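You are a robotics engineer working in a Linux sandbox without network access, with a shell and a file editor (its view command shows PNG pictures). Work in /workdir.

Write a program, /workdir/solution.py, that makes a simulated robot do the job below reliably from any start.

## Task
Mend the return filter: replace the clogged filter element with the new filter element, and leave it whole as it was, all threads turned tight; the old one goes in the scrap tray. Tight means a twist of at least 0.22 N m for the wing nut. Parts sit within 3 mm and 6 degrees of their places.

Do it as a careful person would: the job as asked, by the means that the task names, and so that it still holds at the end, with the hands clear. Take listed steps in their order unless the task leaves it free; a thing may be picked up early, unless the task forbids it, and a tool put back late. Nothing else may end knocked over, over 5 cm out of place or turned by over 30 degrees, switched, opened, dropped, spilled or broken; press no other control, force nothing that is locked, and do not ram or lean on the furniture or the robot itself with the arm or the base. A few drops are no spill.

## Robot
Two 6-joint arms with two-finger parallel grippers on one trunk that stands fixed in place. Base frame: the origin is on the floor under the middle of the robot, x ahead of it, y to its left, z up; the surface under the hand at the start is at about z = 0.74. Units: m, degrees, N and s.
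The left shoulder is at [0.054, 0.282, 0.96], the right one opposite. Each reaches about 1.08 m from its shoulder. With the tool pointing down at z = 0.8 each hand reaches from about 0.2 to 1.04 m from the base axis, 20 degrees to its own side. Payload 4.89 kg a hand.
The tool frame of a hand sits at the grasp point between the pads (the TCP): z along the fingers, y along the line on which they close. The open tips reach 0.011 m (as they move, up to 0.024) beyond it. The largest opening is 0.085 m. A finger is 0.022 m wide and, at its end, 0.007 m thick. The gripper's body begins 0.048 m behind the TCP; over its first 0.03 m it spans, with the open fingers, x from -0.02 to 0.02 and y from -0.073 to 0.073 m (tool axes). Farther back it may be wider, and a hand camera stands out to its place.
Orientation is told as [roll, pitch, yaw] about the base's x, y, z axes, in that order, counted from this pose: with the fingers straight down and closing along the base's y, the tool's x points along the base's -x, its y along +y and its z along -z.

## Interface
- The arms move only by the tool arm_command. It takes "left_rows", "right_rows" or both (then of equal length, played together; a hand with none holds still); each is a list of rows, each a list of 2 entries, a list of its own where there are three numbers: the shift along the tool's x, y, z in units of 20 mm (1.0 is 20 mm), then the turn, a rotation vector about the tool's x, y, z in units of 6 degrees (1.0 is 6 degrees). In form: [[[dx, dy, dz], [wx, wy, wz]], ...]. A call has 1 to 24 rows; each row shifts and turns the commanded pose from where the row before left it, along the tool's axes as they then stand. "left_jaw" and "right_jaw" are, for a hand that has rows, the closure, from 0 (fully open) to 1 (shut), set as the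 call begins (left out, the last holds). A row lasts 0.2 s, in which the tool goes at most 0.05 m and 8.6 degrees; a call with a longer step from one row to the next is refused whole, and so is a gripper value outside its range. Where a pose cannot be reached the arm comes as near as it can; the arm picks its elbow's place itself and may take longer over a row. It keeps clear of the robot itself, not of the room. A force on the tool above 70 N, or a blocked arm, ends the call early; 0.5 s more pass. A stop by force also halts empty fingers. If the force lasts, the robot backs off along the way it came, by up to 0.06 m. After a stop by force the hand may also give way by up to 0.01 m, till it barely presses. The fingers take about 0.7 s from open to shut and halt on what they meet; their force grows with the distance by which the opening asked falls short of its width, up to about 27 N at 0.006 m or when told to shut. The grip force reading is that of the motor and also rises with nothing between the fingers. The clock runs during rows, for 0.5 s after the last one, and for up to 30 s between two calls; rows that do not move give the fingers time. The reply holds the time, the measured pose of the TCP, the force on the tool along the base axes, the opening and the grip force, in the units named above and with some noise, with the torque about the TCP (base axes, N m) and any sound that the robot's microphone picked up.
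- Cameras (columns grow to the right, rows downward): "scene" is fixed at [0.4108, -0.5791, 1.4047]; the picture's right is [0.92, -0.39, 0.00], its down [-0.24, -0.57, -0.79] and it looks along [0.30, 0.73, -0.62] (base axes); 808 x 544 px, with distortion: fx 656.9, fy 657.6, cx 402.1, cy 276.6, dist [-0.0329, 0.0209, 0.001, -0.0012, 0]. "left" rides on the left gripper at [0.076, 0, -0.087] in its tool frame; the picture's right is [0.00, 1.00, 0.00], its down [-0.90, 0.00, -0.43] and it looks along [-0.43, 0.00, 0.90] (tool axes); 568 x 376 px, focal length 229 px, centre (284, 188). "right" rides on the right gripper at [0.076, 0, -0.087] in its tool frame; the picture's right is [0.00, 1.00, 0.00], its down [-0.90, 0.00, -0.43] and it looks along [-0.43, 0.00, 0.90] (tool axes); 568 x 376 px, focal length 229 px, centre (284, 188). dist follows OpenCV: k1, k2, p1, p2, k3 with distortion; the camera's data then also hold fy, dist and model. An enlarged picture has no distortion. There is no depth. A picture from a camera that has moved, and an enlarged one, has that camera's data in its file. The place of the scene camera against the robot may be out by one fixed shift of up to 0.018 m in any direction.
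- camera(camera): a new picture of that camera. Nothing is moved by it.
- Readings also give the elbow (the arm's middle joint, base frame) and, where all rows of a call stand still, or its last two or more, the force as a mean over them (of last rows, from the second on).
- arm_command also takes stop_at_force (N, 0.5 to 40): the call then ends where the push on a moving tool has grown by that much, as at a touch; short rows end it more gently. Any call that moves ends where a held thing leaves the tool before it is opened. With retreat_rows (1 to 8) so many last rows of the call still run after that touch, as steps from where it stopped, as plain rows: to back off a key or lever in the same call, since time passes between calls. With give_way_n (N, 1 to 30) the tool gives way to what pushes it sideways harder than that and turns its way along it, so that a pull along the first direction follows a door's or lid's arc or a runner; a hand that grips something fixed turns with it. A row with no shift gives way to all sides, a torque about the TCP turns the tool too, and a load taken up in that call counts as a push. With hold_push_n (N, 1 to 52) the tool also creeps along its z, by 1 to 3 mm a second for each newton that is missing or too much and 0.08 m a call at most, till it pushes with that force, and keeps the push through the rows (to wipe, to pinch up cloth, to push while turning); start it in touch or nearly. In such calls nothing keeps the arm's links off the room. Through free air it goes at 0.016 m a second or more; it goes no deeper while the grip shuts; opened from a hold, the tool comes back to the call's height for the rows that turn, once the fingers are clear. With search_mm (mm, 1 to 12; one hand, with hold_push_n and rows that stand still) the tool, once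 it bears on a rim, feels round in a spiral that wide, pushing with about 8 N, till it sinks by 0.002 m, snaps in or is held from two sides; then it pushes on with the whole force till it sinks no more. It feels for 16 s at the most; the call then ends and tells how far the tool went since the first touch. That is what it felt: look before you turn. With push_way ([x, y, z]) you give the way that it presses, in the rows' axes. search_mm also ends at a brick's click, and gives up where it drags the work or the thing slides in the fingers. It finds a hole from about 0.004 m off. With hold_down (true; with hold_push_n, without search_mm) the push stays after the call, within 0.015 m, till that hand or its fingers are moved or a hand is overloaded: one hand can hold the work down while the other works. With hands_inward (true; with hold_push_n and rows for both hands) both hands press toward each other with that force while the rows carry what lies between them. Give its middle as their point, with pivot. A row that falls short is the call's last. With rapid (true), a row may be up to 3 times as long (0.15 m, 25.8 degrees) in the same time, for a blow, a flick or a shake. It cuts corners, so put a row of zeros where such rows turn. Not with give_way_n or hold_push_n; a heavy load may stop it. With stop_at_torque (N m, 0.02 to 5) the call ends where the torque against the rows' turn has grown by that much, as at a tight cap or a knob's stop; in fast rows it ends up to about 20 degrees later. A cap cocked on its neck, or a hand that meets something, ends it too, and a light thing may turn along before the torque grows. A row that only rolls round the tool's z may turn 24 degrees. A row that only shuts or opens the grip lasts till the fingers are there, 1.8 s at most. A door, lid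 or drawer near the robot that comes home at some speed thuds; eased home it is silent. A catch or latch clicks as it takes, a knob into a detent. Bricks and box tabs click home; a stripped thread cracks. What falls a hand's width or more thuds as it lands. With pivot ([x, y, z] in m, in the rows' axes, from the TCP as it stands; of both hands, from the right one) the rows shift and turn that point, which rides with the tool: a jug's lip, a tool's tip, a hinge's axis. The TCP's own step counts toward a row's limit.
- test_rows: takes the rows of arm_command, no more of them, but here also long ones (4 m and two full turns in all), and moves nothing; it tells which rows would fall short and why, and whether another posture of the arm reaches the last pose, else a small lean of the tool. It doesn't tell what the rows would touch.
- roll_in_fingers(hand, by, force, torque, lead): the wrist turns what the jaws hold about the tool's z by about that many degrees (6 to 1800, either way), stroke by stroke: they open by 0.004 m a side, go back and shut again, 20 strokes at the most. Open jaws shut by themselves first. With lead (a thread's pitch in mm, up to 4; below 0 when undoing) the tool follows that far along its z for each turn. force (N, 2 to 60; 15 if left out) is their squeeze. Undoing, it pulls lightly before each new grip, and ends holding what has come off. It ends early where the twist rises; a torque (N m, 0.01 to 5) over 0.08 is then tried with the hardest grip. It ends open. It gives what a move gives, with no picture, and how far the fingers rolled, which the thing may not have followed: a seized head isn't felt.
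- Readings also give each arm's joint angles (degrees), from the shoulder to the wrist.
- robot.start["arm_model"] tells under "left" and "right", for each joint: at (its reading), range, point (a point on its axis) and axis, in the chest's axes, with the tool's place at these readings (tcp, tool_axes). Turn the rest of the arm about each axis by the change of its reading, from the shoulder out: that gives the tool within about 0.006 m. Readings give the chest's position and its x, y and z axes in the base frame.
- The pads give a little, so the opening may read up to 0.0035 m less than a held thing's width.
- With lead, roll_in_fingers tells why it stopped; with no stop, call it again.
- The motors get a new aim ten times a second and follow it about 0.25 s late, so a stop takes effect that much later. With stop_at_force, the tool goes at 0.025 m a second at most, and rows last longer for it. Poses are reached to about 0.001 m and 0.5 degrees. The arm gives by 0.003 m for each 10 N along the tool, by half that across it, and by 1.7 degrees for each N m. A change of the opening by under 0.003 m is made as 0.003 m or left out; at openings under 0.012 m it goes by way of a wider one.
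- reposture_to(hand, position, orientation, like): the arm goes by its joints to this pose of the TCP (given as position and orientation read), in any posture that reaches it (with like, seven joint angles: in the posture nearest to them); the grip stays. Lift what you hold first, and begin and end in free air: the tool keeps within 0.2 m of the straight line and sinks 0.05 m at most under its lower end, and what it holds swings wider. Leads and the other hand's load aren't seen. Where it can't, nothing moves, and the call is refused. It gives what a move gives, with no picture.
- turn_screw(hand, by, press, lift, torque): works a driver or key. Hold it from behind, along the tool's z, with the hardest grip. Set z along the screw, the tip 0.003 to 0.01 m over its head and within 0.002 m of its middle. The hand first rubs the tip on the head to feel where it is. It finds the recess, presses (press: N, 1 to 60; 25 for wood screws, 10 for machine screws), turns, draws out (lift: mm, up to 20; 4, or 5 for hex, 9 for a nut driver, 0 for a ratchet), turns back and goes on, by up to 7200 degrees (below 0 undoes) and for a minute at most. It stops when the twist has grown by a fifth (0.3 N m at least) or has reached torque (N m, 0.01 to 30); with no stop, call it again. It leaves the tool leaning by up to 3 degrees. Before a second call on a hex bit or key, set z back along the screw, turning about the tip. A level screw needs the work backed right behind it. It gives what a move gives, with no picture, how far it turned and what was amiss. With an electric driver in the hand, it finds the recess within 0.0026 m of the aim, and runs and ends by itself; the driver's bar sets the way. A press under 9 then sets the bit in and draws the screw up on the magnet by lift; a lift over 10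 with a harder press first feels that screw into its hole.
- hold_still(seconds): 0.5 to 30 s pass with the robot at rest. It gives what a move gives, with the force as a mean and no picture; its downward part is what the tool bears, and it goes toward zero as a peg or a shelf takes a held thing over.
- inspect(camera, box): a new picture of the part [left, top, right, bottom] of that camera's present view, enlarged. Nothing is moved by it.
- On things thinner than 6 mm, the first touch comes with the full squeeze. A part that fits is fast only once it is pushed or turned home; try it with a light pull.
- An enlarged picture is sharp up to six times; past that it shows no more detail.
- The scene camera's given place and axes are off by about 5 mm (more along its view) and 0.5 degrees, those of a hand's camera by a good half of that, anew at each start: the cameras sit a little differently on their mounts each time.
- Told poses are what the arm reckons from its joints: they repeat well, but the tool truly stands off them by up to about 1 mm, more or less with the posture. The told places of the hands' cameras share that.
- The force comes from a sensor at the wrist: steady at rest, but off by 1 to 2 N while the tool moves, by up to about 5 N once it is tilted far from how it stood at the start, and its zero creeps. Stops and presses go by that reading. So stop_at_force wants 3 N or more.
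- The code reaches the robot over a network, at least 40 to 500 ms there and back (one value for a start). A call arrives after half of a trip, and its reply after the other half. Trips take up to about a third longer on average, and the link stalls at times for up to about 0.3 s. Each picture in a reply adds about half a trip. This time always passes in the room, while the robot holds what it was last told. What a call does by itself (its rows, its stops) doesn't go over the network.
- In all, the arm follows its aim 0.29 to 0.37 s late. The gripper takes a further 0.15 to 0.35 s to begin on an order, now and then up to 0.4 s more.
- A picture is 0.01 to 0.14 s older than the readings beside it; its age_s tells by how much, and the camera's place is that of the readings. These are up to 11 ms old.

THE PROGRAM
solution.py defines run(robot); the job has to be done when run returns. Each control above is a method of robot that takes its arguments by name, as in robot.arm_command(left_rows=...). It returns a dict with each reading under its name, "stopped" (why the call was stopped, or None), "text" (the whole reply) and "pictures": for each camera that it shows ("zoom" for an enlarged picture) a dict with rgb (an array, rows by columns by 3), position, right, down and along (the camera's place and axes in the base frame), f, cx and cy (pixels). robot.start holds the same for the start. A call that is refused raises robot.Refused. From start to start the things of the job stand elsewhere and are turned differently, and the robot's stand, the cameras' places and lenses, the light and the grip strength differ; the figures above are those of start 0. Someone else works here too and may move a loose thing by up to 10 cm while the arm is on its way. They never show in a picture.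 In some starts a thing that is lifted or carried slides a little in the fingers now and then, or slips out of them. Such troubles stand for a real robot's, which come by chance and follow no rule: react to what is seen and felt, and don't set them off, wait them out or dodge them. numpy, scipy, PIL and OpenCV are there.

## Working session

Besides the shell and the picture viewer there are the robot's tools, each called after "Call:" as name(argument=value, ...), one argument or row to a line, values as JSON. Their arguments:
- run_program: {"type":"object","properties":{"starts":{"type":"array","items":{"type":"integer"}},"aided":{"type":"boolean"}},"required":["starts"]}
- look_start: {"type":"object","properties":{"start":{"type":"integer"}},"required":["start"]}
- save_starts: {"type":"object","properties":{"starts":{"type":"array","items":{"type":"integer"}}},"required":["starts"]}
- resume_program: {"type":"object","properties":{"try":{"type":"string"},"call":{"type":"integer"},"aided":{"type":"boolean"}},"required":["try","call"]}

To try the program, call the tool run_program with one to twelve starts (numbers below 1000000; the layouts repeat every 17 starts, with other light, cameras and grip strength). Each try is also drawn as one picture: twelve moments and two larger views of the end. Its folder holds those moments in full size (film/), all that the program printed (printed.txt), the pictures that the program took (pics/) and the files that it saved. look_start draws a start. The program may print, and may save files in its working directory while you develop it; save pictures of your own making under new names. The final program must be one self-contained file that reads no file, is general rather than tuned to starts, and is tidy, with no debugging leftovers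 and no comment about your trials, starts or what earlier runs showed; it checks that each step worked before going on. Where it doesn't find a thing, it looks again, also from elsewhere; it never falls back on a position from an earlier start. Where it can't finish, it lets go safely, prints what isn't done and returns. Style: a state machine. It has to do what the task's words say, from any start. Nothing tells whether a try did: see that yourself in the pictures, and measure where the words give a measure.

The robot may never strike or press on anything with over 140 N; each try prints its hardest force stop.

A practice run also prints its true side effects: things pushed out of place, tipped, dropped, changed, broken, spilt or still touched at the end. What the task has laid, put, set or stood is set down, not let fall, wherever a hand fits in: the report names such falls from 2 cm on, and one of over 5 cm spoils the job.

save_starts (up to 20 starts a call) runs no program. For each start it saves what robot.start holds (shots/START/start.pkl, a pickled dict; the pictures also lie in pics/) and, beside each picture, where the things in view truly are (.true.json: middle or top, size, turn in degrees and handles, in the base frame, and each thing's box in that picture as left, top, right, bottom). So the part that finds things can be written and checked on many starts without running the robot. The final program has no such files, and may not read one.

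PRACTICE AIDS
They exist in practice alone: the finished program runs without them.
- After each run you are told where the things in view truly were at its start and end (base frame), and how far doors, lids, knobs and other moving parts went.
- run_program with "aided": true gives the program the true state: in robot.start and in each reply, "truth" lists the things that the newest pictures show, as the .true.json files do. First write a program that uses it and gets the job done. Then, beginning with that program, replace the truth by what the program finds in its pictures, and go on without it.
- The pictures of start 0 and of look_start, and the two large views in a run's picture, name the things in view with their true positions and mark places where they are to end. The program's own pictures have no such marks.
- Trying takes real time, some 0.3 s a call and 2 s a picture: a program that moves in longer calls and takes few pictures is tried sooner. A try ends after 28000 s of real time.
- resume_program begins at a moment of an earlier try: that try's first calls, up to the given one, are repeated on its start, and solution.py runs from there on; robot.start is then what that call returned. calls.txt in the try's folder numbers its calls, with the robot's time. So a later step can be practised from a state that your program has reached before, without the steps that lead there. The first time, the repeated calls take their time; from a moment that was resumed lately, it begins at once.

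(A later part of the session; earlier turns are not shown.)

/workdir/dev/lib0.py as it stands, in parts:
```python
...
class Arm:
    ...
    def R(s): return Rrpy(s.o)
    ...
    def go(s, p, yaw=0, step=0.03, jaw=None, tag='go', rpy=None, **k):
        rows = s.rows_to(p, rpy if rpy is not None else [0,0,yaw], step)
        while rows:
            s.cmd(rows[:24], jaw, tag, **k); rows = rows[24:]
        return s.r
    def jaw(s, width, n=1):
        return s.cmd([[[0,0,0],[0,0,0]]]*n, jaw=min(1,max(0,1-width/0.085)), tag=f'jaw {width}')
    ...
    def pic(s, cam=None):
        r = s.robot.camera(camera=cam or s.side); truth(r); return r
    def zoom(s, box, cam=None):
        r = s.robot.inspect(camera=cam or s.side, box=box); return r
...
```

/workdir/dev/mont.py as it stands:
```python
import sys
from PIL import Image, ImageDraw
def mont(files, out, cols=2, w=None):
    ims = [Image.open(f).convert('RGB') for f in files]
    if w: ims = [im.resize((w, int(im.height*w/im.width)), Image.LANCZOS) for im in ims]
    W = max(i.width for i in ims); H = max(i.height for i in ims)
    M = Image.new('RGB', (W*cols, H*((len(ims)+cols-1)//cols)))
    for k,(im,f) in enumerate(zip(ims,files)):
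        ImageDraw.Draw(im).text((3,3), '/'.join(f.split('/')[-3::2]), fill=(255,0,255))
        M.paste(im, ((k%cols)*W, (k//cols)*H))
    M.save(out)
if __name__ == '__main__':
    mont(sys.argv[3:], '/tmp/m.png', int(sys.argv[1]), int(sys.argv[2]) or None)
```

```bash
cd /workdir; head -50 runs/004_start0/printed.txt | cut -c1-150; grep -E "stroke|^pull|wing nut|\[['\"]" runs/004_start0/printed.txt | cut -c1-150
```

```text
go t=3.1 p=[0.6853, 0.0403, 0.9305] o=[0.1, 0.0, -90.1] F=[0.6, 0.2, 0.8] T=[-0.03, 0.11, 0.0] op=0.0853 g=0.1 j6=-69.4 stop=None
still t=4.8 p=[0.6852, 0.0403, 0.9307] o=[0.2, -0.1, -89.9] F=[0.1, -0.1, 1.1] T=[0.01, 0.04, -0.01] op=0.0853 g=0.1 j6=-69.2 stop=None
(0.3, 0, 0) t=5.9 p=[0.6852, 0.0403, 0.9307] o=[0.2, -0.1, -89.9] F=[0.1, 0.1, 0.8] T=[-0.01, 0.03, -0.01] op=0.0853 g=0.1 j6=-69.2 stop=None
(0.3, 0, 0) t=6.8 p=[0.6852, 0.0403, 0.9307] o=[0.2, -0.1, -89.9] F=[0.3, -0.3, 1.0] T=[0.05, 0.07, 0.0] op=0.0853 g=0.0 j6=-69.2 stop=None
(0.3, 0, 0) t=7.8 p=[0.6844, 0.0416, 0.9309] o=[0.2, -0.1, -89.9] F=[0.0, -0.2, 0.6] T=[0.03, 0.01, -0.01] op=0.0853 g=0.1 j6=-69.3 stop=None
(0.3, 0, 0) t=8.7 p=[0.6844, 0.0415, 0.9308] o=[0.2, -0.1, -90.0] F=[-0.1, 0.1, 0.5] T=[-0.01, -0.02, 0.0] op=0.0853 g=0.1 j6=-69.3 stop=None
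(-0.3, 0, 0) t=9.7 p=[0.6844, 0.0415, 0.9308] o=[0.2, -0.1, -90.0] F=[-0.1, -0.1, 0.5] T=[0.02, 0.0, 0.0] op=0.0853 g=0.2 j6=-69.3 stop=None
(-0.3, 0, 0) t=10.7 p=[0.6844, 0.0415, 0.9308] o=[0.2, -0.1, -90.0] F=[-0.1, -0.1, 0.4] T=[0.01, -0.01, -0.01] op=0.0853 g=0.0 j6=-69.3 stop=None
(-0.3, 0, 0) t=11.7 p=[0.6851, 0.0402, 0.9306] o=[0.2, -0.1, -90.0] F=[0.1, -0.4, 0.6] T=[0.07, 0.02, 0.0] op=0.0853 g=0.1 j6=-69.2 stop=None
(-0.3, 0, 0) t=12.6 p=[0.6851, 0.0402, 0.9308] o=[0.2, -0.1, -90.0] F=[0.1, -0.6, 0.4] T=[0.1, 0.02, 0.01] op=0.0853 g=0.2 j6=-69.2 stop=None
(0, 0.3, 0) t=13.6 p=[0.6851, 0.0402, 0.9308] o=[0.2, -0.1, -90.0] F=[0.0, -0.6, 0.6] T=[0.09, 0.01, 0.01] op=0.0853 g=0.1 j6=-69.2 stop=None
(0, 0.3, 0) t=14.5 p=[0.6851, 0.0402, 0.9308] o=[0.2, -0.1, -90.0] F=[-0.2, -0.5, 0.4] T=[0.08, -0.02, 0.0] op=0.0853 g=0.0 j6=-69.2 stop=None
(0, 0.3, 0) t=15.5 p=[0.6851, 0.0402, 0.9308] o=[0.2, -0.1, -90.0] F=[-0.3, -0.7, 0.7] T=[0.11, -0.03, 0.0] op=0.0853 g=0.1 j6=-69.2 stop=None
(0, 0.3, 0) t=16.4 p=[0.6858, 0.0397, 0.9306] o=[0.2, -0.1, -90.0] F=[0.1, -0.2, 0.7] T=[0.03, 0.03, -0.01] op=0.0853 g=0.0 j6=-69.2 stop=None
(0, -0.3, 0) t=17.4 p=[0.6858, 0.0397, 0.9308] o=[0.2, -0.1, -90.0] F=[0.3, -0.2, 0.2] T=[0.03, 0.04, -0.01] op=0.0853 g=0.0 j6=-69.2 stop=None
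(0, -0.3, 0) t=18.4 p=[0.6849, 0.0402, 0.9311] o=[0.2, -0.1, -90.0] F=[0.0, 0.0, 0.0] T=[0.0, 0.01, -0.01] op=0.0853 g=0.0 j6=-69.2 stop=None
(0, -0.3, 0) t=19.3 p=[0.6849, 0.0402, 0.9309] o=[0.2, -0.1, -90.0] F=[-0.4, 0.1, 0.2] T=[-0.01, -0.04, -0.01] op=0.0853 g=0.1 j6=-69.2 stop=None
(0, -0.3, 0) t=20.3 p=[0.6849, 0.0402, 0.931] o=[0.2, -0.1, -90.0] F=[-0.2, -0.2, 0.1] T=[0.02, -0.03, -0.01] op=0.0853 g=0.0 j6=-69.2 stop=None
(0, 0, 0.3) t=21.2 p=[0.6849, 0.0402, 0.931] o=[0.2, -0.1, -90.0] F=[0.1, -0.3, 0.2] T=[0.04, 0.02, -0.01] op=0.0853 g=0.2 j6=-69.2 stop=None
(0, 0, 0.3) t=22.2 p=[0.6849, 0.0402, 0.931] o=[0.2, -0.1, -90.0] F=[-0.1, 0.1, 0.1] T=[-0.01, -0.02, -0.01] op=0.0853 g=0.1 j6=-69.2 stop=None
(0, 0, 0.3) t=23.1 p=[0.685, 0.0402, 0.9299] o=[0.2, -0.1, -89.9] F=[-0.1, -0.4, 0.3] T=[0.04, -0.01, -0.01] op=0.0853 g=0.0 j6=-69.2 stop=None
(0, 0, 0.3) t=24.1 p=[0.685, 0.0402, 0.93] o=[0.2, -0.1, -90.0] F=[0.1, 0.1, 0.2] T=[-0.02, 0.01, 0.0] op=0.0853 g=0.1 j6=-69.2 stop=None
(0, 0, -0.3) t=25.1 p=[0.685, 0.0402, 0.93] o=[0.2, -0.1, -90.0] F=[-0.4, -0.1, 0.3] T=[0.01, -0.06, -0.01] op=0.0853 g=0.0 j6=-69.2 stop=None
(0, 0, -0.3) t=26.0 p=[0.685, 0.0402, 0.93] o=[0.2, -0.1, -90.0] F=[-0.3, 0.0, 0.0] T=[-0.01, -0.04, 0.0] op=0.0853 g=0.0 j6=-69.2 stop=None
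(0, 0, -0.3) t=27.0 p=[0.6851, 0.0403, 0.9308] o=[0.2, -0.1, -90.0] F=[-0.6, -0.2, 0.4] T=[0.03, -0.08, 0.0] op=0.0853 g=0.0 j6=-69.2 stop=None
(0, 0, -0.3) t=27.9 p=[0.6851, 0.0403, 0.9308] o=[0.2, -0.1, -90.0] F=[-0.4, -0.2, 0.4] T=[0.02, -0.05, -0.01] op=0.0853 g=0.1 j6=-69.2 stop=None
jaw 0.05 t=29.5 p=[0.6851, 0.0403, 0.9308] o=[0.2, -0.1, -90.0] F=[-0.4, -0.4, 0.4] T=[0.05, -0.06, 0.01] op=0.0503 g=0.1 j6=-69.2 stop=None
go t=31.0 p=[0.6847, 0.0402, 0.8963] o=[-0.3, 0.1, -90.0] F=[0.0, -0.7, 0.6] T=[0.09, 0.0, 0.02] op=0.0503 g=0.0 j6=-69.2 stop=None
jaw 0.0 t=32.6 p=[0.685, 0.0402, 0.8963] o=[-0.2, 0.1, -89.9] F=[1.6, -0.3, 0.6] T=[0.02, -0.02, 0.01] op=0.0167 g=26.4 j6=-69.2 stop=None
stroke 0 t=34.9 p=[0.6849, 0.0395, 0.8966] o=[0.1, 0.1, 89.9] F=[0.3, -0.7, 0.0] T=[0.04, 0.01, -0.01] op=0.0167 g=26.5 j6=110.6 stop=None
pull t=36.3 p=[0.6849, 0.0395, 0.8966] o=[0.1, 0.1, 89.9] F=[-0.1, -0.5, -5.3] T=[0.05, -0.01, 0.05] op=0.0167 g=26.5 j6=110.6 stop=None
      T filter housing [0.685, 0.04, 0.82] yaw -90.0 tilt 0 [0.778, 0.863]
      T sealing collar [0.685, 0.04, 0.866] yaw -90.0 tilt 0 [0.863, 0.87]
      T wing nut [0.685, 0.04, 0.88] yaw 90.0 tilt 0 [0.871, 0.89]
      T filter head [0.685, 0.04, 0.814] yaw -90.0 tilt 0 [0.748, 0.881]
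unpull t=38.3 p=[0.6849, 0.0395, 0.8966] o=[0.1, 0.1, 89.8] F=[-1.1, -0.3, 0.0] T=[0.0, -0.02, 0.02] op=0.0167 g=26.8 j6=110.6 stop=None
jaw 0.055 t=40.7 p=[0.6848, 0.0394, 0.8978] o=[0.1, 0.1, 89.8] F=[-0.1, -0.4, -0.2] T=[0.06, -0.02, -0.01] op=0.0558 g=0.0 j6=110.6 stop=None
back t=43.1 p=[0.685, 0.0396, 0.8969] o=[-0.2, 0.1, -90.3] F=[0.0, -0.2, 0.2] T=[0.02, 0.01, -0.01] op=0.0558 g=0.1 j6=-69.5 stop=None
jaw 0.0 t=44.6 p=[0.6851, 0.0396, 0.8969] o=[-0.2, 0.1, -90.2] F=[0.5, -0.1, 0.2] T=[0.0, 0.03, -0.02] op=0.0167 g=26.7 j6=-69.4 stop=None
stroke 1 t=47.0 p=[0.6847, 0.0402, 0.8976] o=[0.0, 0.0, 90.1] F=[-0.3, 0.4, 0.1] T=[-0.05, 0.01, -0.01] op=0.0167 g=27.2 j6=110.9 stop=None
pull t=48.3 p=[0.6847, 0.0402, 0.8976] o=[0.0, 0.0, 90.1] F=[-0.4, -0.6, -6.0] T=[0.01, -0.09, 0.02] op=0.0167 g=26.6 j6=110.9 stop=None
      T filter housing [0.685, 0.04, 0.821] yaw -90.0 tilt 0 [0.778, 0.863]
      T sealing collar [0.685, 0.04, 0.866] yaw -90.0 tilt 0 [0.863, 0.87]
      T wing nut [0.685, 0.04, 0.881] yaw -90.0 tilt 0 [0.871, 0.89]
      T filter head [0.685, 0.04, 0.815] yaw -90.0 tilt 0 [0.748, 0.881]
unpull t=49.5 p=[0.6847, 0.0402, 0.8976] o=[0.0, 0.0, 90.1] F=[-1.2, 0.0, -0.2] T=[0.05, -0.01, 0.0] op=0.0167 g=27.1 j6=110.8 stop=None
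jaw 0.055 t=51.1 p=[0.6847, 0.0402, 0.8976] o=[0.0, 0.0, 90.1] F=[-0.4, -0.3, 0.0] T=[0.03, -0.06, 0.0] op=0.0558 g=0.1 j6=110.8 stop=None
back t=53.7 p=[0.6848, 0.0402, 0.898] o=[0.0, 0.2, -90.0] F=[-0.1, -0.4, 0.3] T=[0.05, -0.02, -0.01] op=0.0558 g=0.2 j6=-69.2 stop=None
jaw 0.0 t=55.2 p=[0.6848, 0.0402, 0.898] o=[0.0, 0.2, -90.0] F=[-0.1, -0.5, -0.4] T=[0.07, 0.01, -0.02] op=0.0167 g=26.8 j6=-69.2 stop=None
stroke 2 t=57.8 p=[0.6848, 0.0396, 0.8986] o=[0.2, 0.1, 90.1] F=[0.6, -0.2, -0.1] T=[0.01, 0.02, -0.04] op=0.0167 g=26.7 j6=110.8 stop=None
stroke 0 t=34.9 p=[0.6849, 0.0395, 0.8966] o=[0.1, 0.1, 89.9] F=[0.3, -0.7, 0.0] T=[0.04, 0.01, -0.01] op=0.0167 g=26.5 j6=110.6 stop=None
pull t=36.3 p=[0.6849, 0.0395, 0.8966] o=[0.1, 0.1, 89.9] F=[-0.1, -0.5, -5.3] T=[0.05, -0.01, 0.05] op=0.0167 g=26.5 j6=110.6 stop=None
      T wing nut [0.685, 0.04, 0.88] yaw 90.0 tilt 0 [0.871, 0.89]
stroke 1 t=47.0 p=[0.6847, 0.0402, 0.8976] o=[0.0, 0.0, 90.1] F=[-0.3, 0.4, 0.1] T=[-0.05, 0.01, -0.01] op=0.0167 g=27.2 j6=110.9 stop=None
pull t=48.3 p=[0.6847, 0.0402, 0.8976] o=[0.0, 0.0, 90.1] F=[-0.4, -0.6, -6.0] T=[0.01, -0.09, 0.02] op=0.0167 g=26.6 j6=110.9 stop=None
      T wing nut [0.685, 0.04, 0.881] yaw -90.0 tilt 0 [0.871, 0.89]
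stroke 2 t=57.8 p=[0.6848, 0.0396, 0.8986] o=[0.2, 0.1, 90.1] F=[0.6, -0.2, -0.1] T=[0.01, 0.02, -0.04] op=0.0167 g=26.7 j6=110.8 stop=None
pull t=59.1 p=[0.6848, 0.0396, 0.8986] o=[0.2, 0.1, 90.1] F=[0.1, -0.2, -5.9] T=[0.01, -0.01, -0.01] op=0.0167 g=27.6 j6=110.8 stop=None
      T wing nut [0.685, 0.04, 0.881] yaw 90.0 tilt 0 [0.872, 0.891]
stroke 3 t=68.6 p=[0.6848, 0.04, 0.8992] o=[0.1, 0.0, 90.2] F=[0.1, -0.4, 0.2] T=[0.07, 0.03, -0.05] op=0.0167 g=27.2 j6=110.9 stop=None
pull t=69.9 p=[0.6848, 0.04, 0.8992] o=[0.1, 0.0, 90.1] F=[0.4, -0.6, -5.3] T=[0.06, 0.04, 0.0] op=0.0167 g=26.9 j6=110.8 stop=None
      T wing nut [0.685, 0.04, 0.882] yaw -90.0 tilt 0 [0.872, 0.891]
stroke 4 t=79.0 p=[0.6849, 0.0398, 0.9002] o=[0.1, 0.1, 89.9] F=[0.5, -0.8, 0.4] T=[0.07, -0.01, -0.02] op=0.0167 g=26.7 j6=110.6 stop=None
pull t=80.4 p=[0.6849, 0.0398, 0.9002] o=[0.2, 0.1, 89.8] F=[-0.2, -0.6, -5.1] T=[0.03, 0.0, 0.01] op=0.0167 g=26.6 j6=110.5 stop=None
      T wing nut [0.685, 0.04, 0.883] yaw 90.0 tilt 0 [0.873, 0.892]
stroke 5 t=90.2 p=[0.6849, 0.0401, 0.9007] o=[0.1, 0.1, 89.9] F=[-0.3, -0.8, -0.5] T=[0.04, 0.01, 0.0] op=0.0167 g=27.0 j6=110.6 stop=None
pull t=91.6 p=[0.685, 0.0401, 0.9007] o=[0.1, 0.1, 89.9] F=[0.0, 0.1, -6.2] T=[-0.01, 0.0, -0.01] op=0.0167 g=26.8 j6=110.6 stop=None
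      T wing nut [0.685, 0.04, 0.883] yaw -91.0 tilt 0 [0.874, 0.893]
stroke 6 t=102.4 p=[0.6852, 0.0397, 0.9013] o=[0.1, 0.0, 90.0] F=[0.0, -0.4, 0.1] T=[-0.01, 0.05, -0.03] op=0.0167 g=26.8 j6=110.7 stop=None
pull t=103.7 p=[0.6852, 0.0398, 0.9014] o=[0.2, 0.0, 89.9] F=[0.6, -0.1, -5.6] T=[0.0, 0.08, -0.02] op=0.0167 g=26.6 j6=110.7 stop=None
      T wing nut [0.685, 0.04, 0.884] yaw 89.0 tilt 0 [0.874, 0.893]
stroke 7 t=113.8 p=[0.6847, 0.0398, 0.9027] o=[0.1, 0.1, 90.1] F=[-0.6, -0.2, 0.8] T=[0.05, -0.03, -0.04] op=0.0167 g=26.6 j6=110.8 stop=None
pull t=115.1 p=[0.6847, 0.0398, 0.9028] o=[0.1, 0.1, 90.0] F=[-0.2, -0.3, -5.6] T=[0.03, -0.02, 0.0] op=0.0167 g=27.3 j6=110.8 stop=None
      T wing nut [0.685, 0.04, 0.884] yaw -91.0 tilt 0 [0.875, 0.894]
stroke 8 t=124.2 p=[0.6849, 0.0399, 0.9036] o=[0.2, -0.1, 90.0] F=[-0.2, 0.2, -0.1] T=[0.04, -0.03, -0.05] op=0.0167 g=27.2 j6=110.7 stop=None
pull t=125.6 p=[0.6849, 0.0399, 0.9037] o=[0.2, -0.1, 90.0] F=[0.0, -0.9, -6.0] T=[0.03, -0.05, 0.0] op=0.0167 g=27.1 j6=110.8 stop=None
      T wing nut [0.685, 0.04, 0.885] yaw 89.0 tilt 0 [0.876, 0.895]
stroke 9 t=134.8 p=[0.685, 0.04, 0.9045] o=[0.0, 0.0, 89.9] F=[-0.7, -0.2, 0.7] T=[-0.01, 0.02, -0.04] op=0.0167 g=26.7 j6=110.7 stop=None
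pull t=136.2 p=[0.6849, 0.04, 0.9045] o=[0.0, 0.0, 89.8] F=[0.1, -0.3, -5.8] T=[0.03, -0.04, 0.0] op=0.0167 g=27.0 j6=110.6 stop=None
      T wing nut [0.685, 0.04, 0.886] yaw -91.0 tilt 0 [0.876, 0.895]
stroke 10 t=145.4 p=[0.6849, 0.04, 0.9051] o=[0.1, 0.1, 90.1] F=[-0.4, -0.2, 0.1] T=[0.05, -0.06, -0.04] op=0.0167 g=26.7 j6=110.8 stop=None
pull t=146.7 p=[0.6849, 0.04, 0.9052] o=[0.0, 0.1, 90.1] F=[-0.7, -0.4, -5.6] T=[0.04, -0.11, 0.0] op=0.0167 g=26.6 j6=110.8 stop=None
      T wing nut [0.685, 0.04, 0.886] yaw 89.0 tilt 0 [0.877, 0.896]
stroke 11 t=155.5 p=[0.6848, 0.0397, 0.9061] o=[0.1, 0.0, 90.0] F=[0.1, -0.3, 0.0] T=[-0.04, -0.05, -0.06] op=0.0167 g=26.9 j6=110.8 stop=None
pull t=156.9 p=[0.6847, 0.0397, 0.9061] o=[0.0, -0.1, 90.0] F=[-0.3, -0.4, -5.6] T=[0.01, -0.05, -0.01] op=0.0167 g=26.7 j6=110.8 stop=None
      T wing nut [0.685, 0.04, 0.887] yaw -92.0 tilt 0 [0.877, 0.896]
stroke 12 t=166.3 p=[0.6848, 0.0396, 0.9069] o=[0.2, 0.1, 90.1] F=[-0.3, -0.7, -0.1] T=[0.11, -0.04, -0.01] op=0.0167 g=26.7 j6=110.8 stop=None
pull t=167.6 p=[0.6847, 0.0397, 0.9088] o=[0.2, 0.1, 90.0] F=[0.6, -0.6, -0.2] T=[0.07, 0.09, -0.01] op=0.0167 g=26.5 j6=110.8 stop=None
      T wing nut [0.685, 0.039, 0.89] yaw 89.0 tilt 0 [0.88, 0.899]
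```

```bash
cd /workdir/dev && cat >> lib0.py <<'EOF'
Z=[0,0,0]
def tip(w): return 0.011 + math.sqrt(0.0575**2-(w/2-0.0055)**2)-0.044
def proj(cam, P):
    d = np.array(P)-cam['position']; z = d@cam['along']
    return np.array([cam['cx']+cam['f']*(d@cam['right'])/z, cam['cy']+cam['f']*(d@cam['down'])/z])
def handcam(A):
    c0 = A.robot.start['pictures'].get(A.side)
    pos = A.p + A.R@np.array([0.076,0,-0.087])
    return dict(position=pos, right=A.R@[0,1,0], down=A.R@np.array([-0.9023,0,-0.4312]), along=A.R@np.array([-0.4312,0,0.9023]), f=229.3, cx=284, cy=188)
def zoom_at(A, P, half=50):
    u,v = proj(handcam(A), P)
    r = A.zoom([int(u-half), int(v-half*0.66), int(u+half), int(v+half*0.66)])
    return r
def setdown(A, xy, ztcp, yaw, openw):
    A.go([*xy, ztcp+0.006], yaw)
    A.go([*xy, ztcp-0.004], yaw, step=0.001, stop_at_force=3, tag='touch')
    A.jaw(openw)
EOF
cat > e3.py <<'EOF'
def run(robot):
    L = Arm(robot, 'left')
    c = np.array([0.685, 0.04])
    L.go([*c, 0.93], 90)
    L.go([*c, 0.93], 0)
    zoom_at(L, [*c, 0.905]); 
    L.go([0.60, 0.25, 0.93], 0)
    setdown(L, [0.60,0.25], 0.74+0.0288, 0, 0.05)
    L.go([0.60, 0.25, 0.80], 0)
    zoom_at(L, [0.6,0.25,0.75]); L.pic()
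    L.go([0.60, 0.25, 0.93], 0)
    L.go([*c, 0.93], 0)
    zoom_at(L, [*c, 0.87]);
    # collar
    L.jaw(0.04)
    L.go([*c, 0.8645+tip(0.023)], 0, step=0.01)
    L.jaw(0.0)
    L.go([*c, 0.92], 0, step=0.005)
    zoom_at(L, [*c, 0.895]); L.pic()
    L.go([0.53, 0.25, 0.92], 0)
    setdown(L, [0.53,0.25], 0.7415+tip(0.023), 0, 0.04)
    L.go([0.53, 0.25, 0.80], 0)
    zoom_at(L, [0.53,0.25,0.745])
    L.go([0.53, 0.25, 0.93], 0)
    L.go([*c, 0.92], 0, jaw=0)
    zoom_at(L, [*c, 0.87]);
    # housing
    L.go([*c, 0.853], 0, step=0.01)
    L.jaw(0.0)
    L.go([*c, 0.868], 0, step=0.003)
    zoom_at(L, [*c, 0.878], 80)
    L.go([*c, 0.98], 0, step=0.008)
    L.pic(); L.pic('scene')
    L.go([0.53, 0.04, 0.98], 0)
    setdown(L, [0.53,0.04], 0.853-0.038, 0, 0.085)
    L.go([0.53, 0.04, 0.88], 0)
    zoom_at(L, [0.53,0.04,0.825], 70)
    L.go([0.53, 0.04, 0.93], 0)
    L.go([*c, 0.92], 0)
    zoom_at(L, [*c, 0.85], 70); L.pic()
    L.go([c[0], c[1]+0.2, 0.95], 0)
    L.zoom([365,250,465,360], 'scene')
    L.pic('scene')
EOF
cat lib0.py e3.py > ../solution.py
```

```text
(no output)
```

Call:
resume_program(
  try="004_start0",
  call=117,
  aided=true,
)

```text
start 0: the program ran to its end; ended at 235 s after 48 calls; force stops 0; side effects: none; picture: runs/005_start0/film.png
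truly, at the start (base frame, m): new filter element middle [0.828, 0.149, 0.762], turned 99.0 degrees; filter housing middle [0.685, 0.04, 0.82], turned -90.0 degrees; sealing collar middle [0.685, 0.04, 0.866], turned -90.0 degrees; wing nut middle [0.685, 0.04, 0.879], turned -90.0 degrees; filter scrap top [0.725, -0.185, 0.744], turned -90.0 degrees; scrap tray middle [0.725, -0.185, 0.757], turned -90.0 degrees; filter head middle [0.685, 0.04, 0.814], turned -90.0 degrees
truly, at the end (base frame, m): new filter element middle [0.828, 0.149, 0.762], turned 99.0 degrees; bypass disc middle [0.684, 0.04, 0.833], turned -90.0 degrees; magnet ring middle [0.684, 0.04, 0.841], turned -90.0 degrees; element spring middle [0.684, 0.04, 0.851], turned -90.0 degrees; filter housing middle [0.529, 0.04, 0.783], turned -90.0 degrees; sealing collar middle [0.53, 0.25, 0.743], turned -90.0 degrees; wing nut middle [0.6, 0.25, 0.749], turned -2.0 degrees; clogged filter element middle [0.684, 0.04, 0.807], turned -90.0 degrees; filter scrap top [0.725, -0.185, 0.744], turned -90.0 degrees; filter head middle [0.685, 0.04, 0.814], turned -90.0 degrees; leaflet middle [1.002, 0.153, 0.873], turned -80.0 degrees; scrap tray middle [0.725, -0.185, 0.757], turned -90.0 degrees
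29.4 p=[0.5304, 0.0395, 0.9294] o=[0.2, 0.4, 0.4] F=[0.2, -0.2, -0.2] T=[0.03, 0.04, -0.01] op=0.0853 g=0.0 j6=26.5 stop=None
go t=231.4 p=[0.685, 0.0396, 0.9207] o=[0.0, 0.1, -0.1] F=[0.1, -0.2, -0.1] T=[0.02, 0.01, -0.01] op=0.0853 g=0.0 j6=20.6 stop=None
      T new filter element [0.828, 0.149, 0.762] [0.045, 0.045, 0.044] yaw 99.0 tilt 0 [0.74, 0.784]
      T bypass disc [0.684, 0.04, 0.833] [0.042, 0.042, 0.008] yaw -90.0 tilt 0 [0.829, 0.837]
      T magnet ring [0.684, 0.04, 0.841] [0.032, 0.032, 0.008] yaw -90.0 tilt 0 [0.837, 0.845]
      T element spring [0.684, 0.04, 0.851] [0.018, 0.018, 0.012] yaw -90.0 tilt 0 [0.845, 0.857]
      T filter housing [0.529, 0.04, 0.783] [0.059, 0.059, 0.085] yaw -90.0 tilt 0 [0.74, 0.825]
      T sealing collar [0.53, 0.25, 0.743] [0.023, 0.023, 0.007] yaw -90.0 tilt 0 [0.74, 0.747]
      T wing nut [0.6, 0.25, 0.749] [0.042, 0.017, 0.019] yaw -2.0 tilt 0 [0.74, 0.759]
      T clogged filter element [0.684, 0.04, 0.807] [0.045, 0.045, 0.044] yaw -90.0 tilt 0 [0.785, 0.829]
      T filter head [0.685, 0.04, 0.814] [0.122, 0.072, 0.133] yaw -90.0 tilt 0 [0.748, 0.881]
      T scrap tray [0.725, -0.185, 0.757] [0.13, 0.11, 0.035] yaw -90.0 tilt 0 [0.74, 0.775]
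      T leaflet [1.002, 0.153, 0.873] [0.42, 0.193, 0.265] yaw -80.0 tilt 0 [0.74, 1.005]
go t=234.0 p=[0.6861, 0.2401, 0.9496] o=[-0.3, -0.2, -0.2] F=[0.2, -0.5, -0.1] T=[0.05, 0.03, -0.01] op=0.0853 g=0.1 j6=3.9 stop=None
      T new filter element [0.828, 0.149, 0.762] [0.045, 0.045, 0.044] yaw 99.0 tilt 0 [0.74, 0.784]
      T bypass disc [0.684, 0.04, 0.833] [0.042, 0.042, 0.008] yaw -90.0 tilt 0 [0.829, 0.837]
      T magnet ring [0.684, 0.04, 0.841] [0.032, 0.032, 0.008] yaw -90.0 tilt 0 [0.837, 0.845]
      T element spring [0.684, 0.04, 0.851] [0.018, 0.018, 0.012] yaw -90.0 tilt 0 [0.845, 0.857]
      T filter housing [0.529, 0.04, 0.783] [0.059, 0.059, 0.085] yaw -90.0 tilt 0 [0.74, 0.825]
      T sealing collar [0.53, 0.25, 0.743] [0.023, 0.023, 0.007] yaw -90.0 tilt 0 [0.74, 0.747]
      T wing nut [0.6, 0.25, 0.749] [0.042, 0.017, 0.019] yaw -2.0 tilt 0 [0.74, 0.759]
      T clogged filter element [0.684, 0.04, 0.807] [0.045, 0.045, 0.044] yaw -90.0 tilt 0 [0.785, 0.829]
      T filter head [0.685, 0.04, 0.814] [0.122, 0.072, 0.133] yaw -90.0 tilt 0 [0.748, 0.881]
      T leaflet [1.002, 0.153, 0.873] [0.42, 0.193, 0.265] yaw -80.0 tilt 0 [0.74, 1.005]
      T scrap tray [0.725, -0.185, 0.757] [0.13, 0.11, 0.035] yaw -90.0 tilt 0 [0.74, 0.775]
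```

```bash
cd /workdir; grep -v "  T " runs/005_start0/printed.txt | cut -c1-150;  python3 dev/mont.py 3 0 $(ls runs/005_start0/pics/*.png | grep -v 000_ | grep -v scene| head -10) ; ls runs/005_start0/pics/*.png
```

```text
go t=169.1 p=[0.6851, 0.0397, 0.9293] o=[0.2, 0.1, 90.0] F=[0.2, -0.4, -1.1] T=[0.05, 0.04, -0.02] op=0.0167 g=26.6 j6=110.7 stop=None
go t=172.2 p=[0.6852, 0.0399, 0.932] o=[0.0, -0.2, 0.3] F=[0.1, -0.3, -0.2] T=[0.03, 0.02, -0.01] op=0.0167 g=26.8 j6=21.1 stop=None
go t=174.8 p=[0.6007, 0.2509, 0.9304] o=[0.3, -0.2, -0.2] F=[-0.2, -1.0, -0.2] T=[0.14, -0.03, -0.01] op=0.0167 g=26.9 j6=3.6 stop=None
go t=176.8 p=[0.6001, 0.2494, 0.7748] o=[-0.1, 0.2, -0.2] F=[-0.1, -1.0, 0.2] T=[0.13, -0.01, -0.01] op=0.0167 g=26.6 j6=3.6 stop=None
touch t=179.5 p=[0.6, 0.2505, 0.7687] o=[-0.1, 0.3, -0.2] F=[0.3, -0.4, 0.9] T=[0.09, 0.06, 0.01] op=0.0167 g=26.9 j6=3.5 stop=stopped in row 10 (left
     ["stopped in row 10 (left hand): the force on the tool changed by as much as was asked; the commanded pose now lies on the row's line, as far alo
jaw 0.05 t=180.9 p=[0.6, 0.2504, 0.7687] o=[-0.1, 0.3, -0.2] F=[0.2, -0.4, 0.1] T=[0.05, 0.03, 0.0] op=0.0503 g=0.1 j6=3.5 stop=None
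go t=182.0 p=[0.6, 0.2496, 0.7997] o=[0.2, -0.4, 0.3] F=[-0.2, -1.0, -0.2] T=[0.13, -0.02, 0.0] op=0.0503 g=0.1 j6=4.2 stop=None
go t=184.4 p=[0.5996, 0.251, 0.9303] o=[-0.1, -0.1, -0.1] F=[0.1, -0.5, 0.2] T=[0.09, 0.02, -0.02] op=0.0503 g=0.0 j6=3.6 stop=None
go t=186.7 p=[0.6847, 0.0395, 0.9294] o=[0.1, 0.0, -0.2] F=[0.1, -0.2, -0.9] T=[0.01, 0.03, 0.0] op=0.0503 g=0.0 j6=20.6 stop=None
jaw 0.04 t=188.3 p=[0.6855, 0.0393, 0.9296] o=[-0.1, -0.1, -0.2] F=[-0.2, 0.0, -0.1] T=[-0.01, -0.01, -0.01] op=0.0405 g=0.0 j6=20.6 stop=None
go t=190.1 p=[0.6852, 0.0396, 0.8882] o=[0.1, 0.4, 0.3] F=[-0.3, -0.1, 0.1] T=[0.01, -0.03, 0.02] op=0.0405 g=0.1 j6=21.1 stop=None
jaw 0.0 t=191.8 p=[0.6851, 0.0396, 0.8883] o=[0.1, 0.3, 0.3] F=[-0.2, -0.3, 0.2] T=[0.05, -0.02, 0.01] op=0.0228 g=27.0 j6=21.1 stop=None
go t=194.0 p=[0.6849, 0.0405, 0.9204] o=[-0.1, -0.1, -0.2] F=[0.3, -0.4, -0.6] T=[0.06, 0.04, -0.03] op=0.0228 g=27.5 j6=20.5 stop=None
go t=197.0 p=[0.5292, 0.2497, 0.9205] o=[0.1, 0.1, 0.2] F=[0.2, -0.8, -0.5] T=[0.13, 0.04, -0.01] op=0.0228 g=27.0 j6=4.7 stop=None
go t=198.8 p=[0.5304, 0.2499, 0.7718] o=[0.1, 0.0, 0.2] F=[0.6, -0.3, 0.2] T=[0.03, 0.1, 0.01] op=0.0228 g=26.7 j6=4.6 stop=None
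touch t=201.2 p=[0.5306, 0.2499, 0.7655] o=[0.1, 0.1, -0.3] F=[0.8, -0.5, 0.7] T=[0.06, 0.13, 0.0] op=0.0228 g=27.2 j6=4.1 stop=stopped in row 9 (left
     ["stopped in row 9 (left hand): the force on the tool changed by as much as was asked; the commanded pose now lies on the row's line, as far alon
jaw 0.04 t=202.6 p=[0.5306, 0.2498, 0.7655] o=[0.1, 0.1, -0.3] F=[0.3, -0.7, 0.4] T=[0.09, 0.06, 0.0] op=0.0405 g=0.0 j6=4.1 stop=None
go t=203.7 p=[0.5293, 0.2503, 0.8] o=[-0.1, -0.4, 0.2] F=[0.4, -0.5, -0.6] T=[0.07, 0.06, -0.02] op=0.0405 g=0.0 j6=4.5 stop=None
go t=205.7 p=[0.5307, 0.2501, 0.93] o=[-0.1, 0.2, -0.2] F=[-0.3, -0.7, -0.8] T=[0.09, -0.04, -0.02] op=0.0405 g=0.2 j6=4.1 stop=None
go t=208.3 p=[0.6852, 0.0399, 0.9197] o=[0.0, 0.3, -0.2] F=[0.0, -0.3, 0.3] T=[0.03, 0.01, -0.01] op=0.0853 g=0.1 j6=20.5 stop=None
go t=210.7 p=[0.6858, 0.0402, 0.853] o=[-0.2, -0.1, 0.3] F=[0.1, -0.6, 0.7] T=[0.07, 0.03, 0.0] op=0.0853 g=0.1 j6=21.0 stop=None
jaw 0.0 t=212.8 p=[0.6859, 0.0404, 0.8531] o=[0.0, -0.2, 0.3] F=[-0.3, -0.4, 0.4] T=[0.04, -0.04, -0.01] op=0.0588 g=26.3 j6=21.0 stop=None
go t=214.6 p=[0.6849, 0.0397, 0.8677] o=[0.1, 0.2, -0.2] F=[0.5, -0.6, -2.0] T=[0.08, 0.0, -0.02] op=0.0588 g=26.7 j6=20.6 stop=None
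go t=218.6 p=[0.6841, 0.0401, 0.9803] o=[-0.1, -0.3, 0.3] F=[0.0, -0.7, -2.1] T=[0.09, 0.01, -0.02] op=0.0588 g=26.7 j6=21.1 stop=None
go t=221.0 p=[0.5307, 0.0399, 0.981] o=[0.0, 0.0, -0.1] F=[0.9, 0.0, -1.8] T=[0.0, 0.13, -0.01] op=0.0588 g=26.4 j6=26.0 stop=None
go t=223.0 p=[0.5293, 0.0407, 0.8207] o=[0.0, 0.0, -0.1] F=[0.4, -0.2, -0.9] T=[0.02, 0.06, 0.0] op=0.0588 g=26.7 j6=26.0 stop=None
touch t=225.3 p=[0.5299, 0.0395, 0.815] o=[0.0, -0.1, -0.1] F=[-0.4, 0.0, 0.8] T=[0.0, -0.06, 0.01] op=0.0588 g=26.1 j6=26.1 stop=stopped in row 9 (le
     ["stopped in row 9 (left hand): the force on the tool changed by as much as was asked; the commanded pose now lies on the row's line, as far alon
jaw 0.085 t=226.7 p=[0.5299, 0.0395, 0.815] o=[0.0, -0.1, -0.1] F=[-0.3, -0.2, 0.3] T=[0.02, -0.03, 0.01] op=0.0853 g=0.0 j6=26.1 stop=None
go t=228.0 p=[0.5298, 0.0406, 0.8803] o=[0.0, -0.1, -0.1] F=[-0.1, -0.3, -0.4] T=[0.05, 0.0, -0.03] op=0.0853 g=0.1 j6=26.0 stop=None
go t=229.4 p=[0.5304, 0.0395, 0.9294] o=[0.2, 0.4, 0.4] F=[0.2, -0.2, -0.2] T=[0.03, 0.04, -0.01] op=0.0853 g=0.0 j6=26.5 stop=None
go t=231.4 p=[0.685, 0.0396, 0.9207] o=[0.0, 0.1, -0.1] F=[0.1, -0.2, -0.1] T=[0.02, 0.01, -0.01] op=0.0853 g=0.0 j6=20.6 stop=None
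go t=234.0 p=[0.6861, 0.2401, 0.9496] o=[-0.3, -0.2, -0.2] F=[0.2, -0.5, -0.1] T=[0.05, 0.03, -0.01] op=0.0853 g=0.1 j6=3.9 stop=None
runs/005_start0/pics/144_zoom.png
runs/005_start0/pics/147_zoom.png
runs/005_start0/pics/154_zoom.png
runs/005_start0/pics/155_left.png
runs/005_start0/pics/159_zoom.png
runs/005_start0/pics/164_zoom.png
runs/005_start0/pics/165_left.png
runs/005_start0/pics/172_zoom.png
runs/005_start0/pics/176_zoom.png
runs/005_start0/pics/180_zoom.png
runs/005_start0/pics/182_left.png
runs/005_start0/pics/183_scene.png
runs/005_start0/pics/189_zoom.png
runs/005_start0/pics/193_zoom.png
runs/005_start0/pics/194_left.png
runs/005_start0/pics/196_zoom.png
runs/005_start0/pics/197_scene.png
```

View /tmp/m.png

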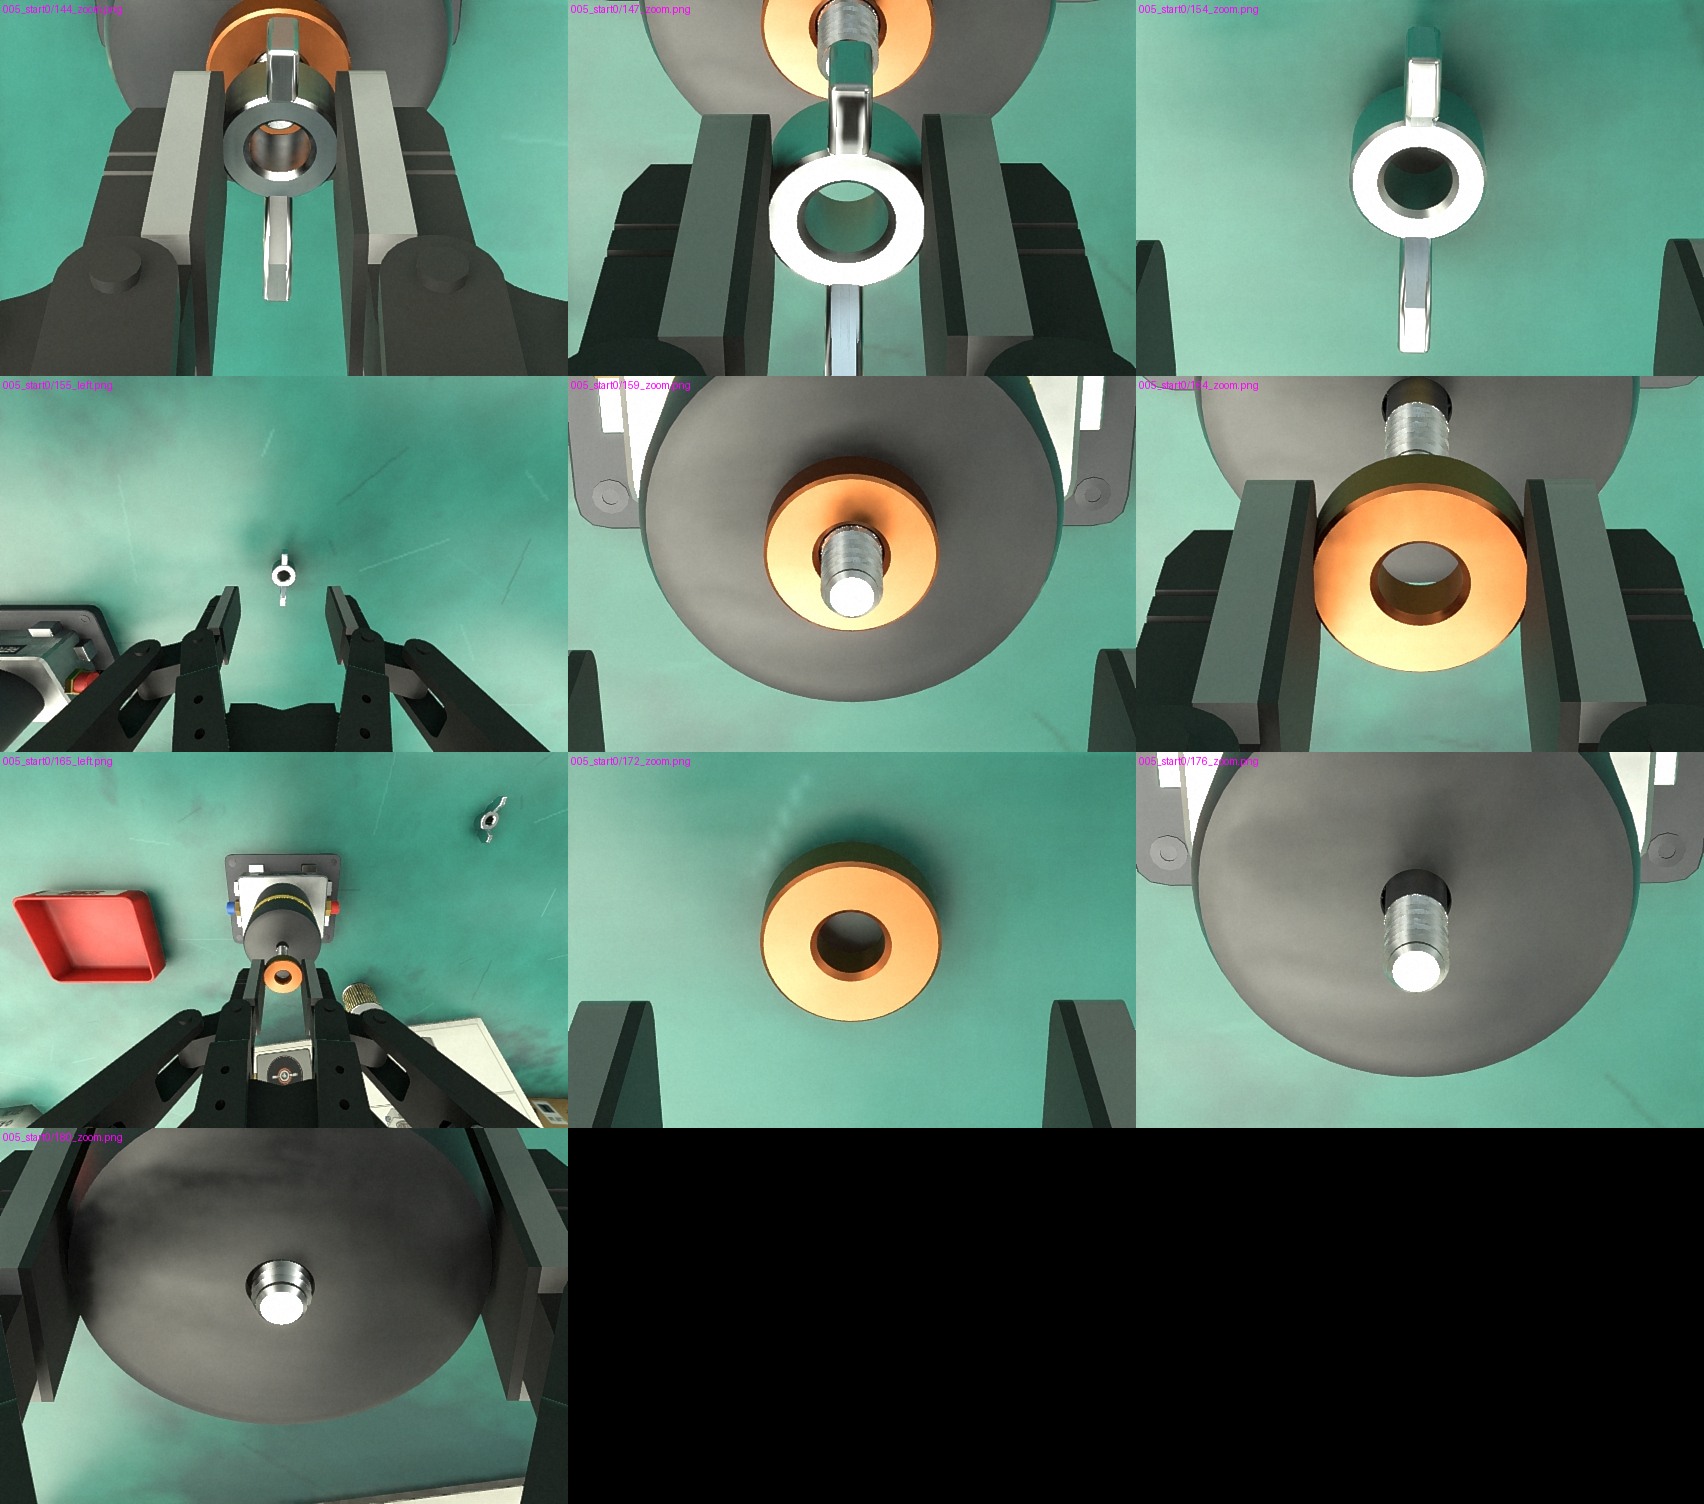

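```bash
cd /workdir; grep -m1 "stopped in row" runs/005_start0/printed.txt | grep -o "stop=.*"; python3 dev/mont.py 2 0 runs/005_start0/pics/{189,193,196}_zoom.png runs/005_start0/pics/182_left.png; tail -3 runs/005_start0/calls.txt
```

```text
stop=stopped in row 10 (left hand): the force on the tool changed by as much as was asked; the commanded pose now lies on the row's line, as far along as the tool got
163 234.0 s arm_command
164 234.2 s inspect
165 234.4 s camera
```

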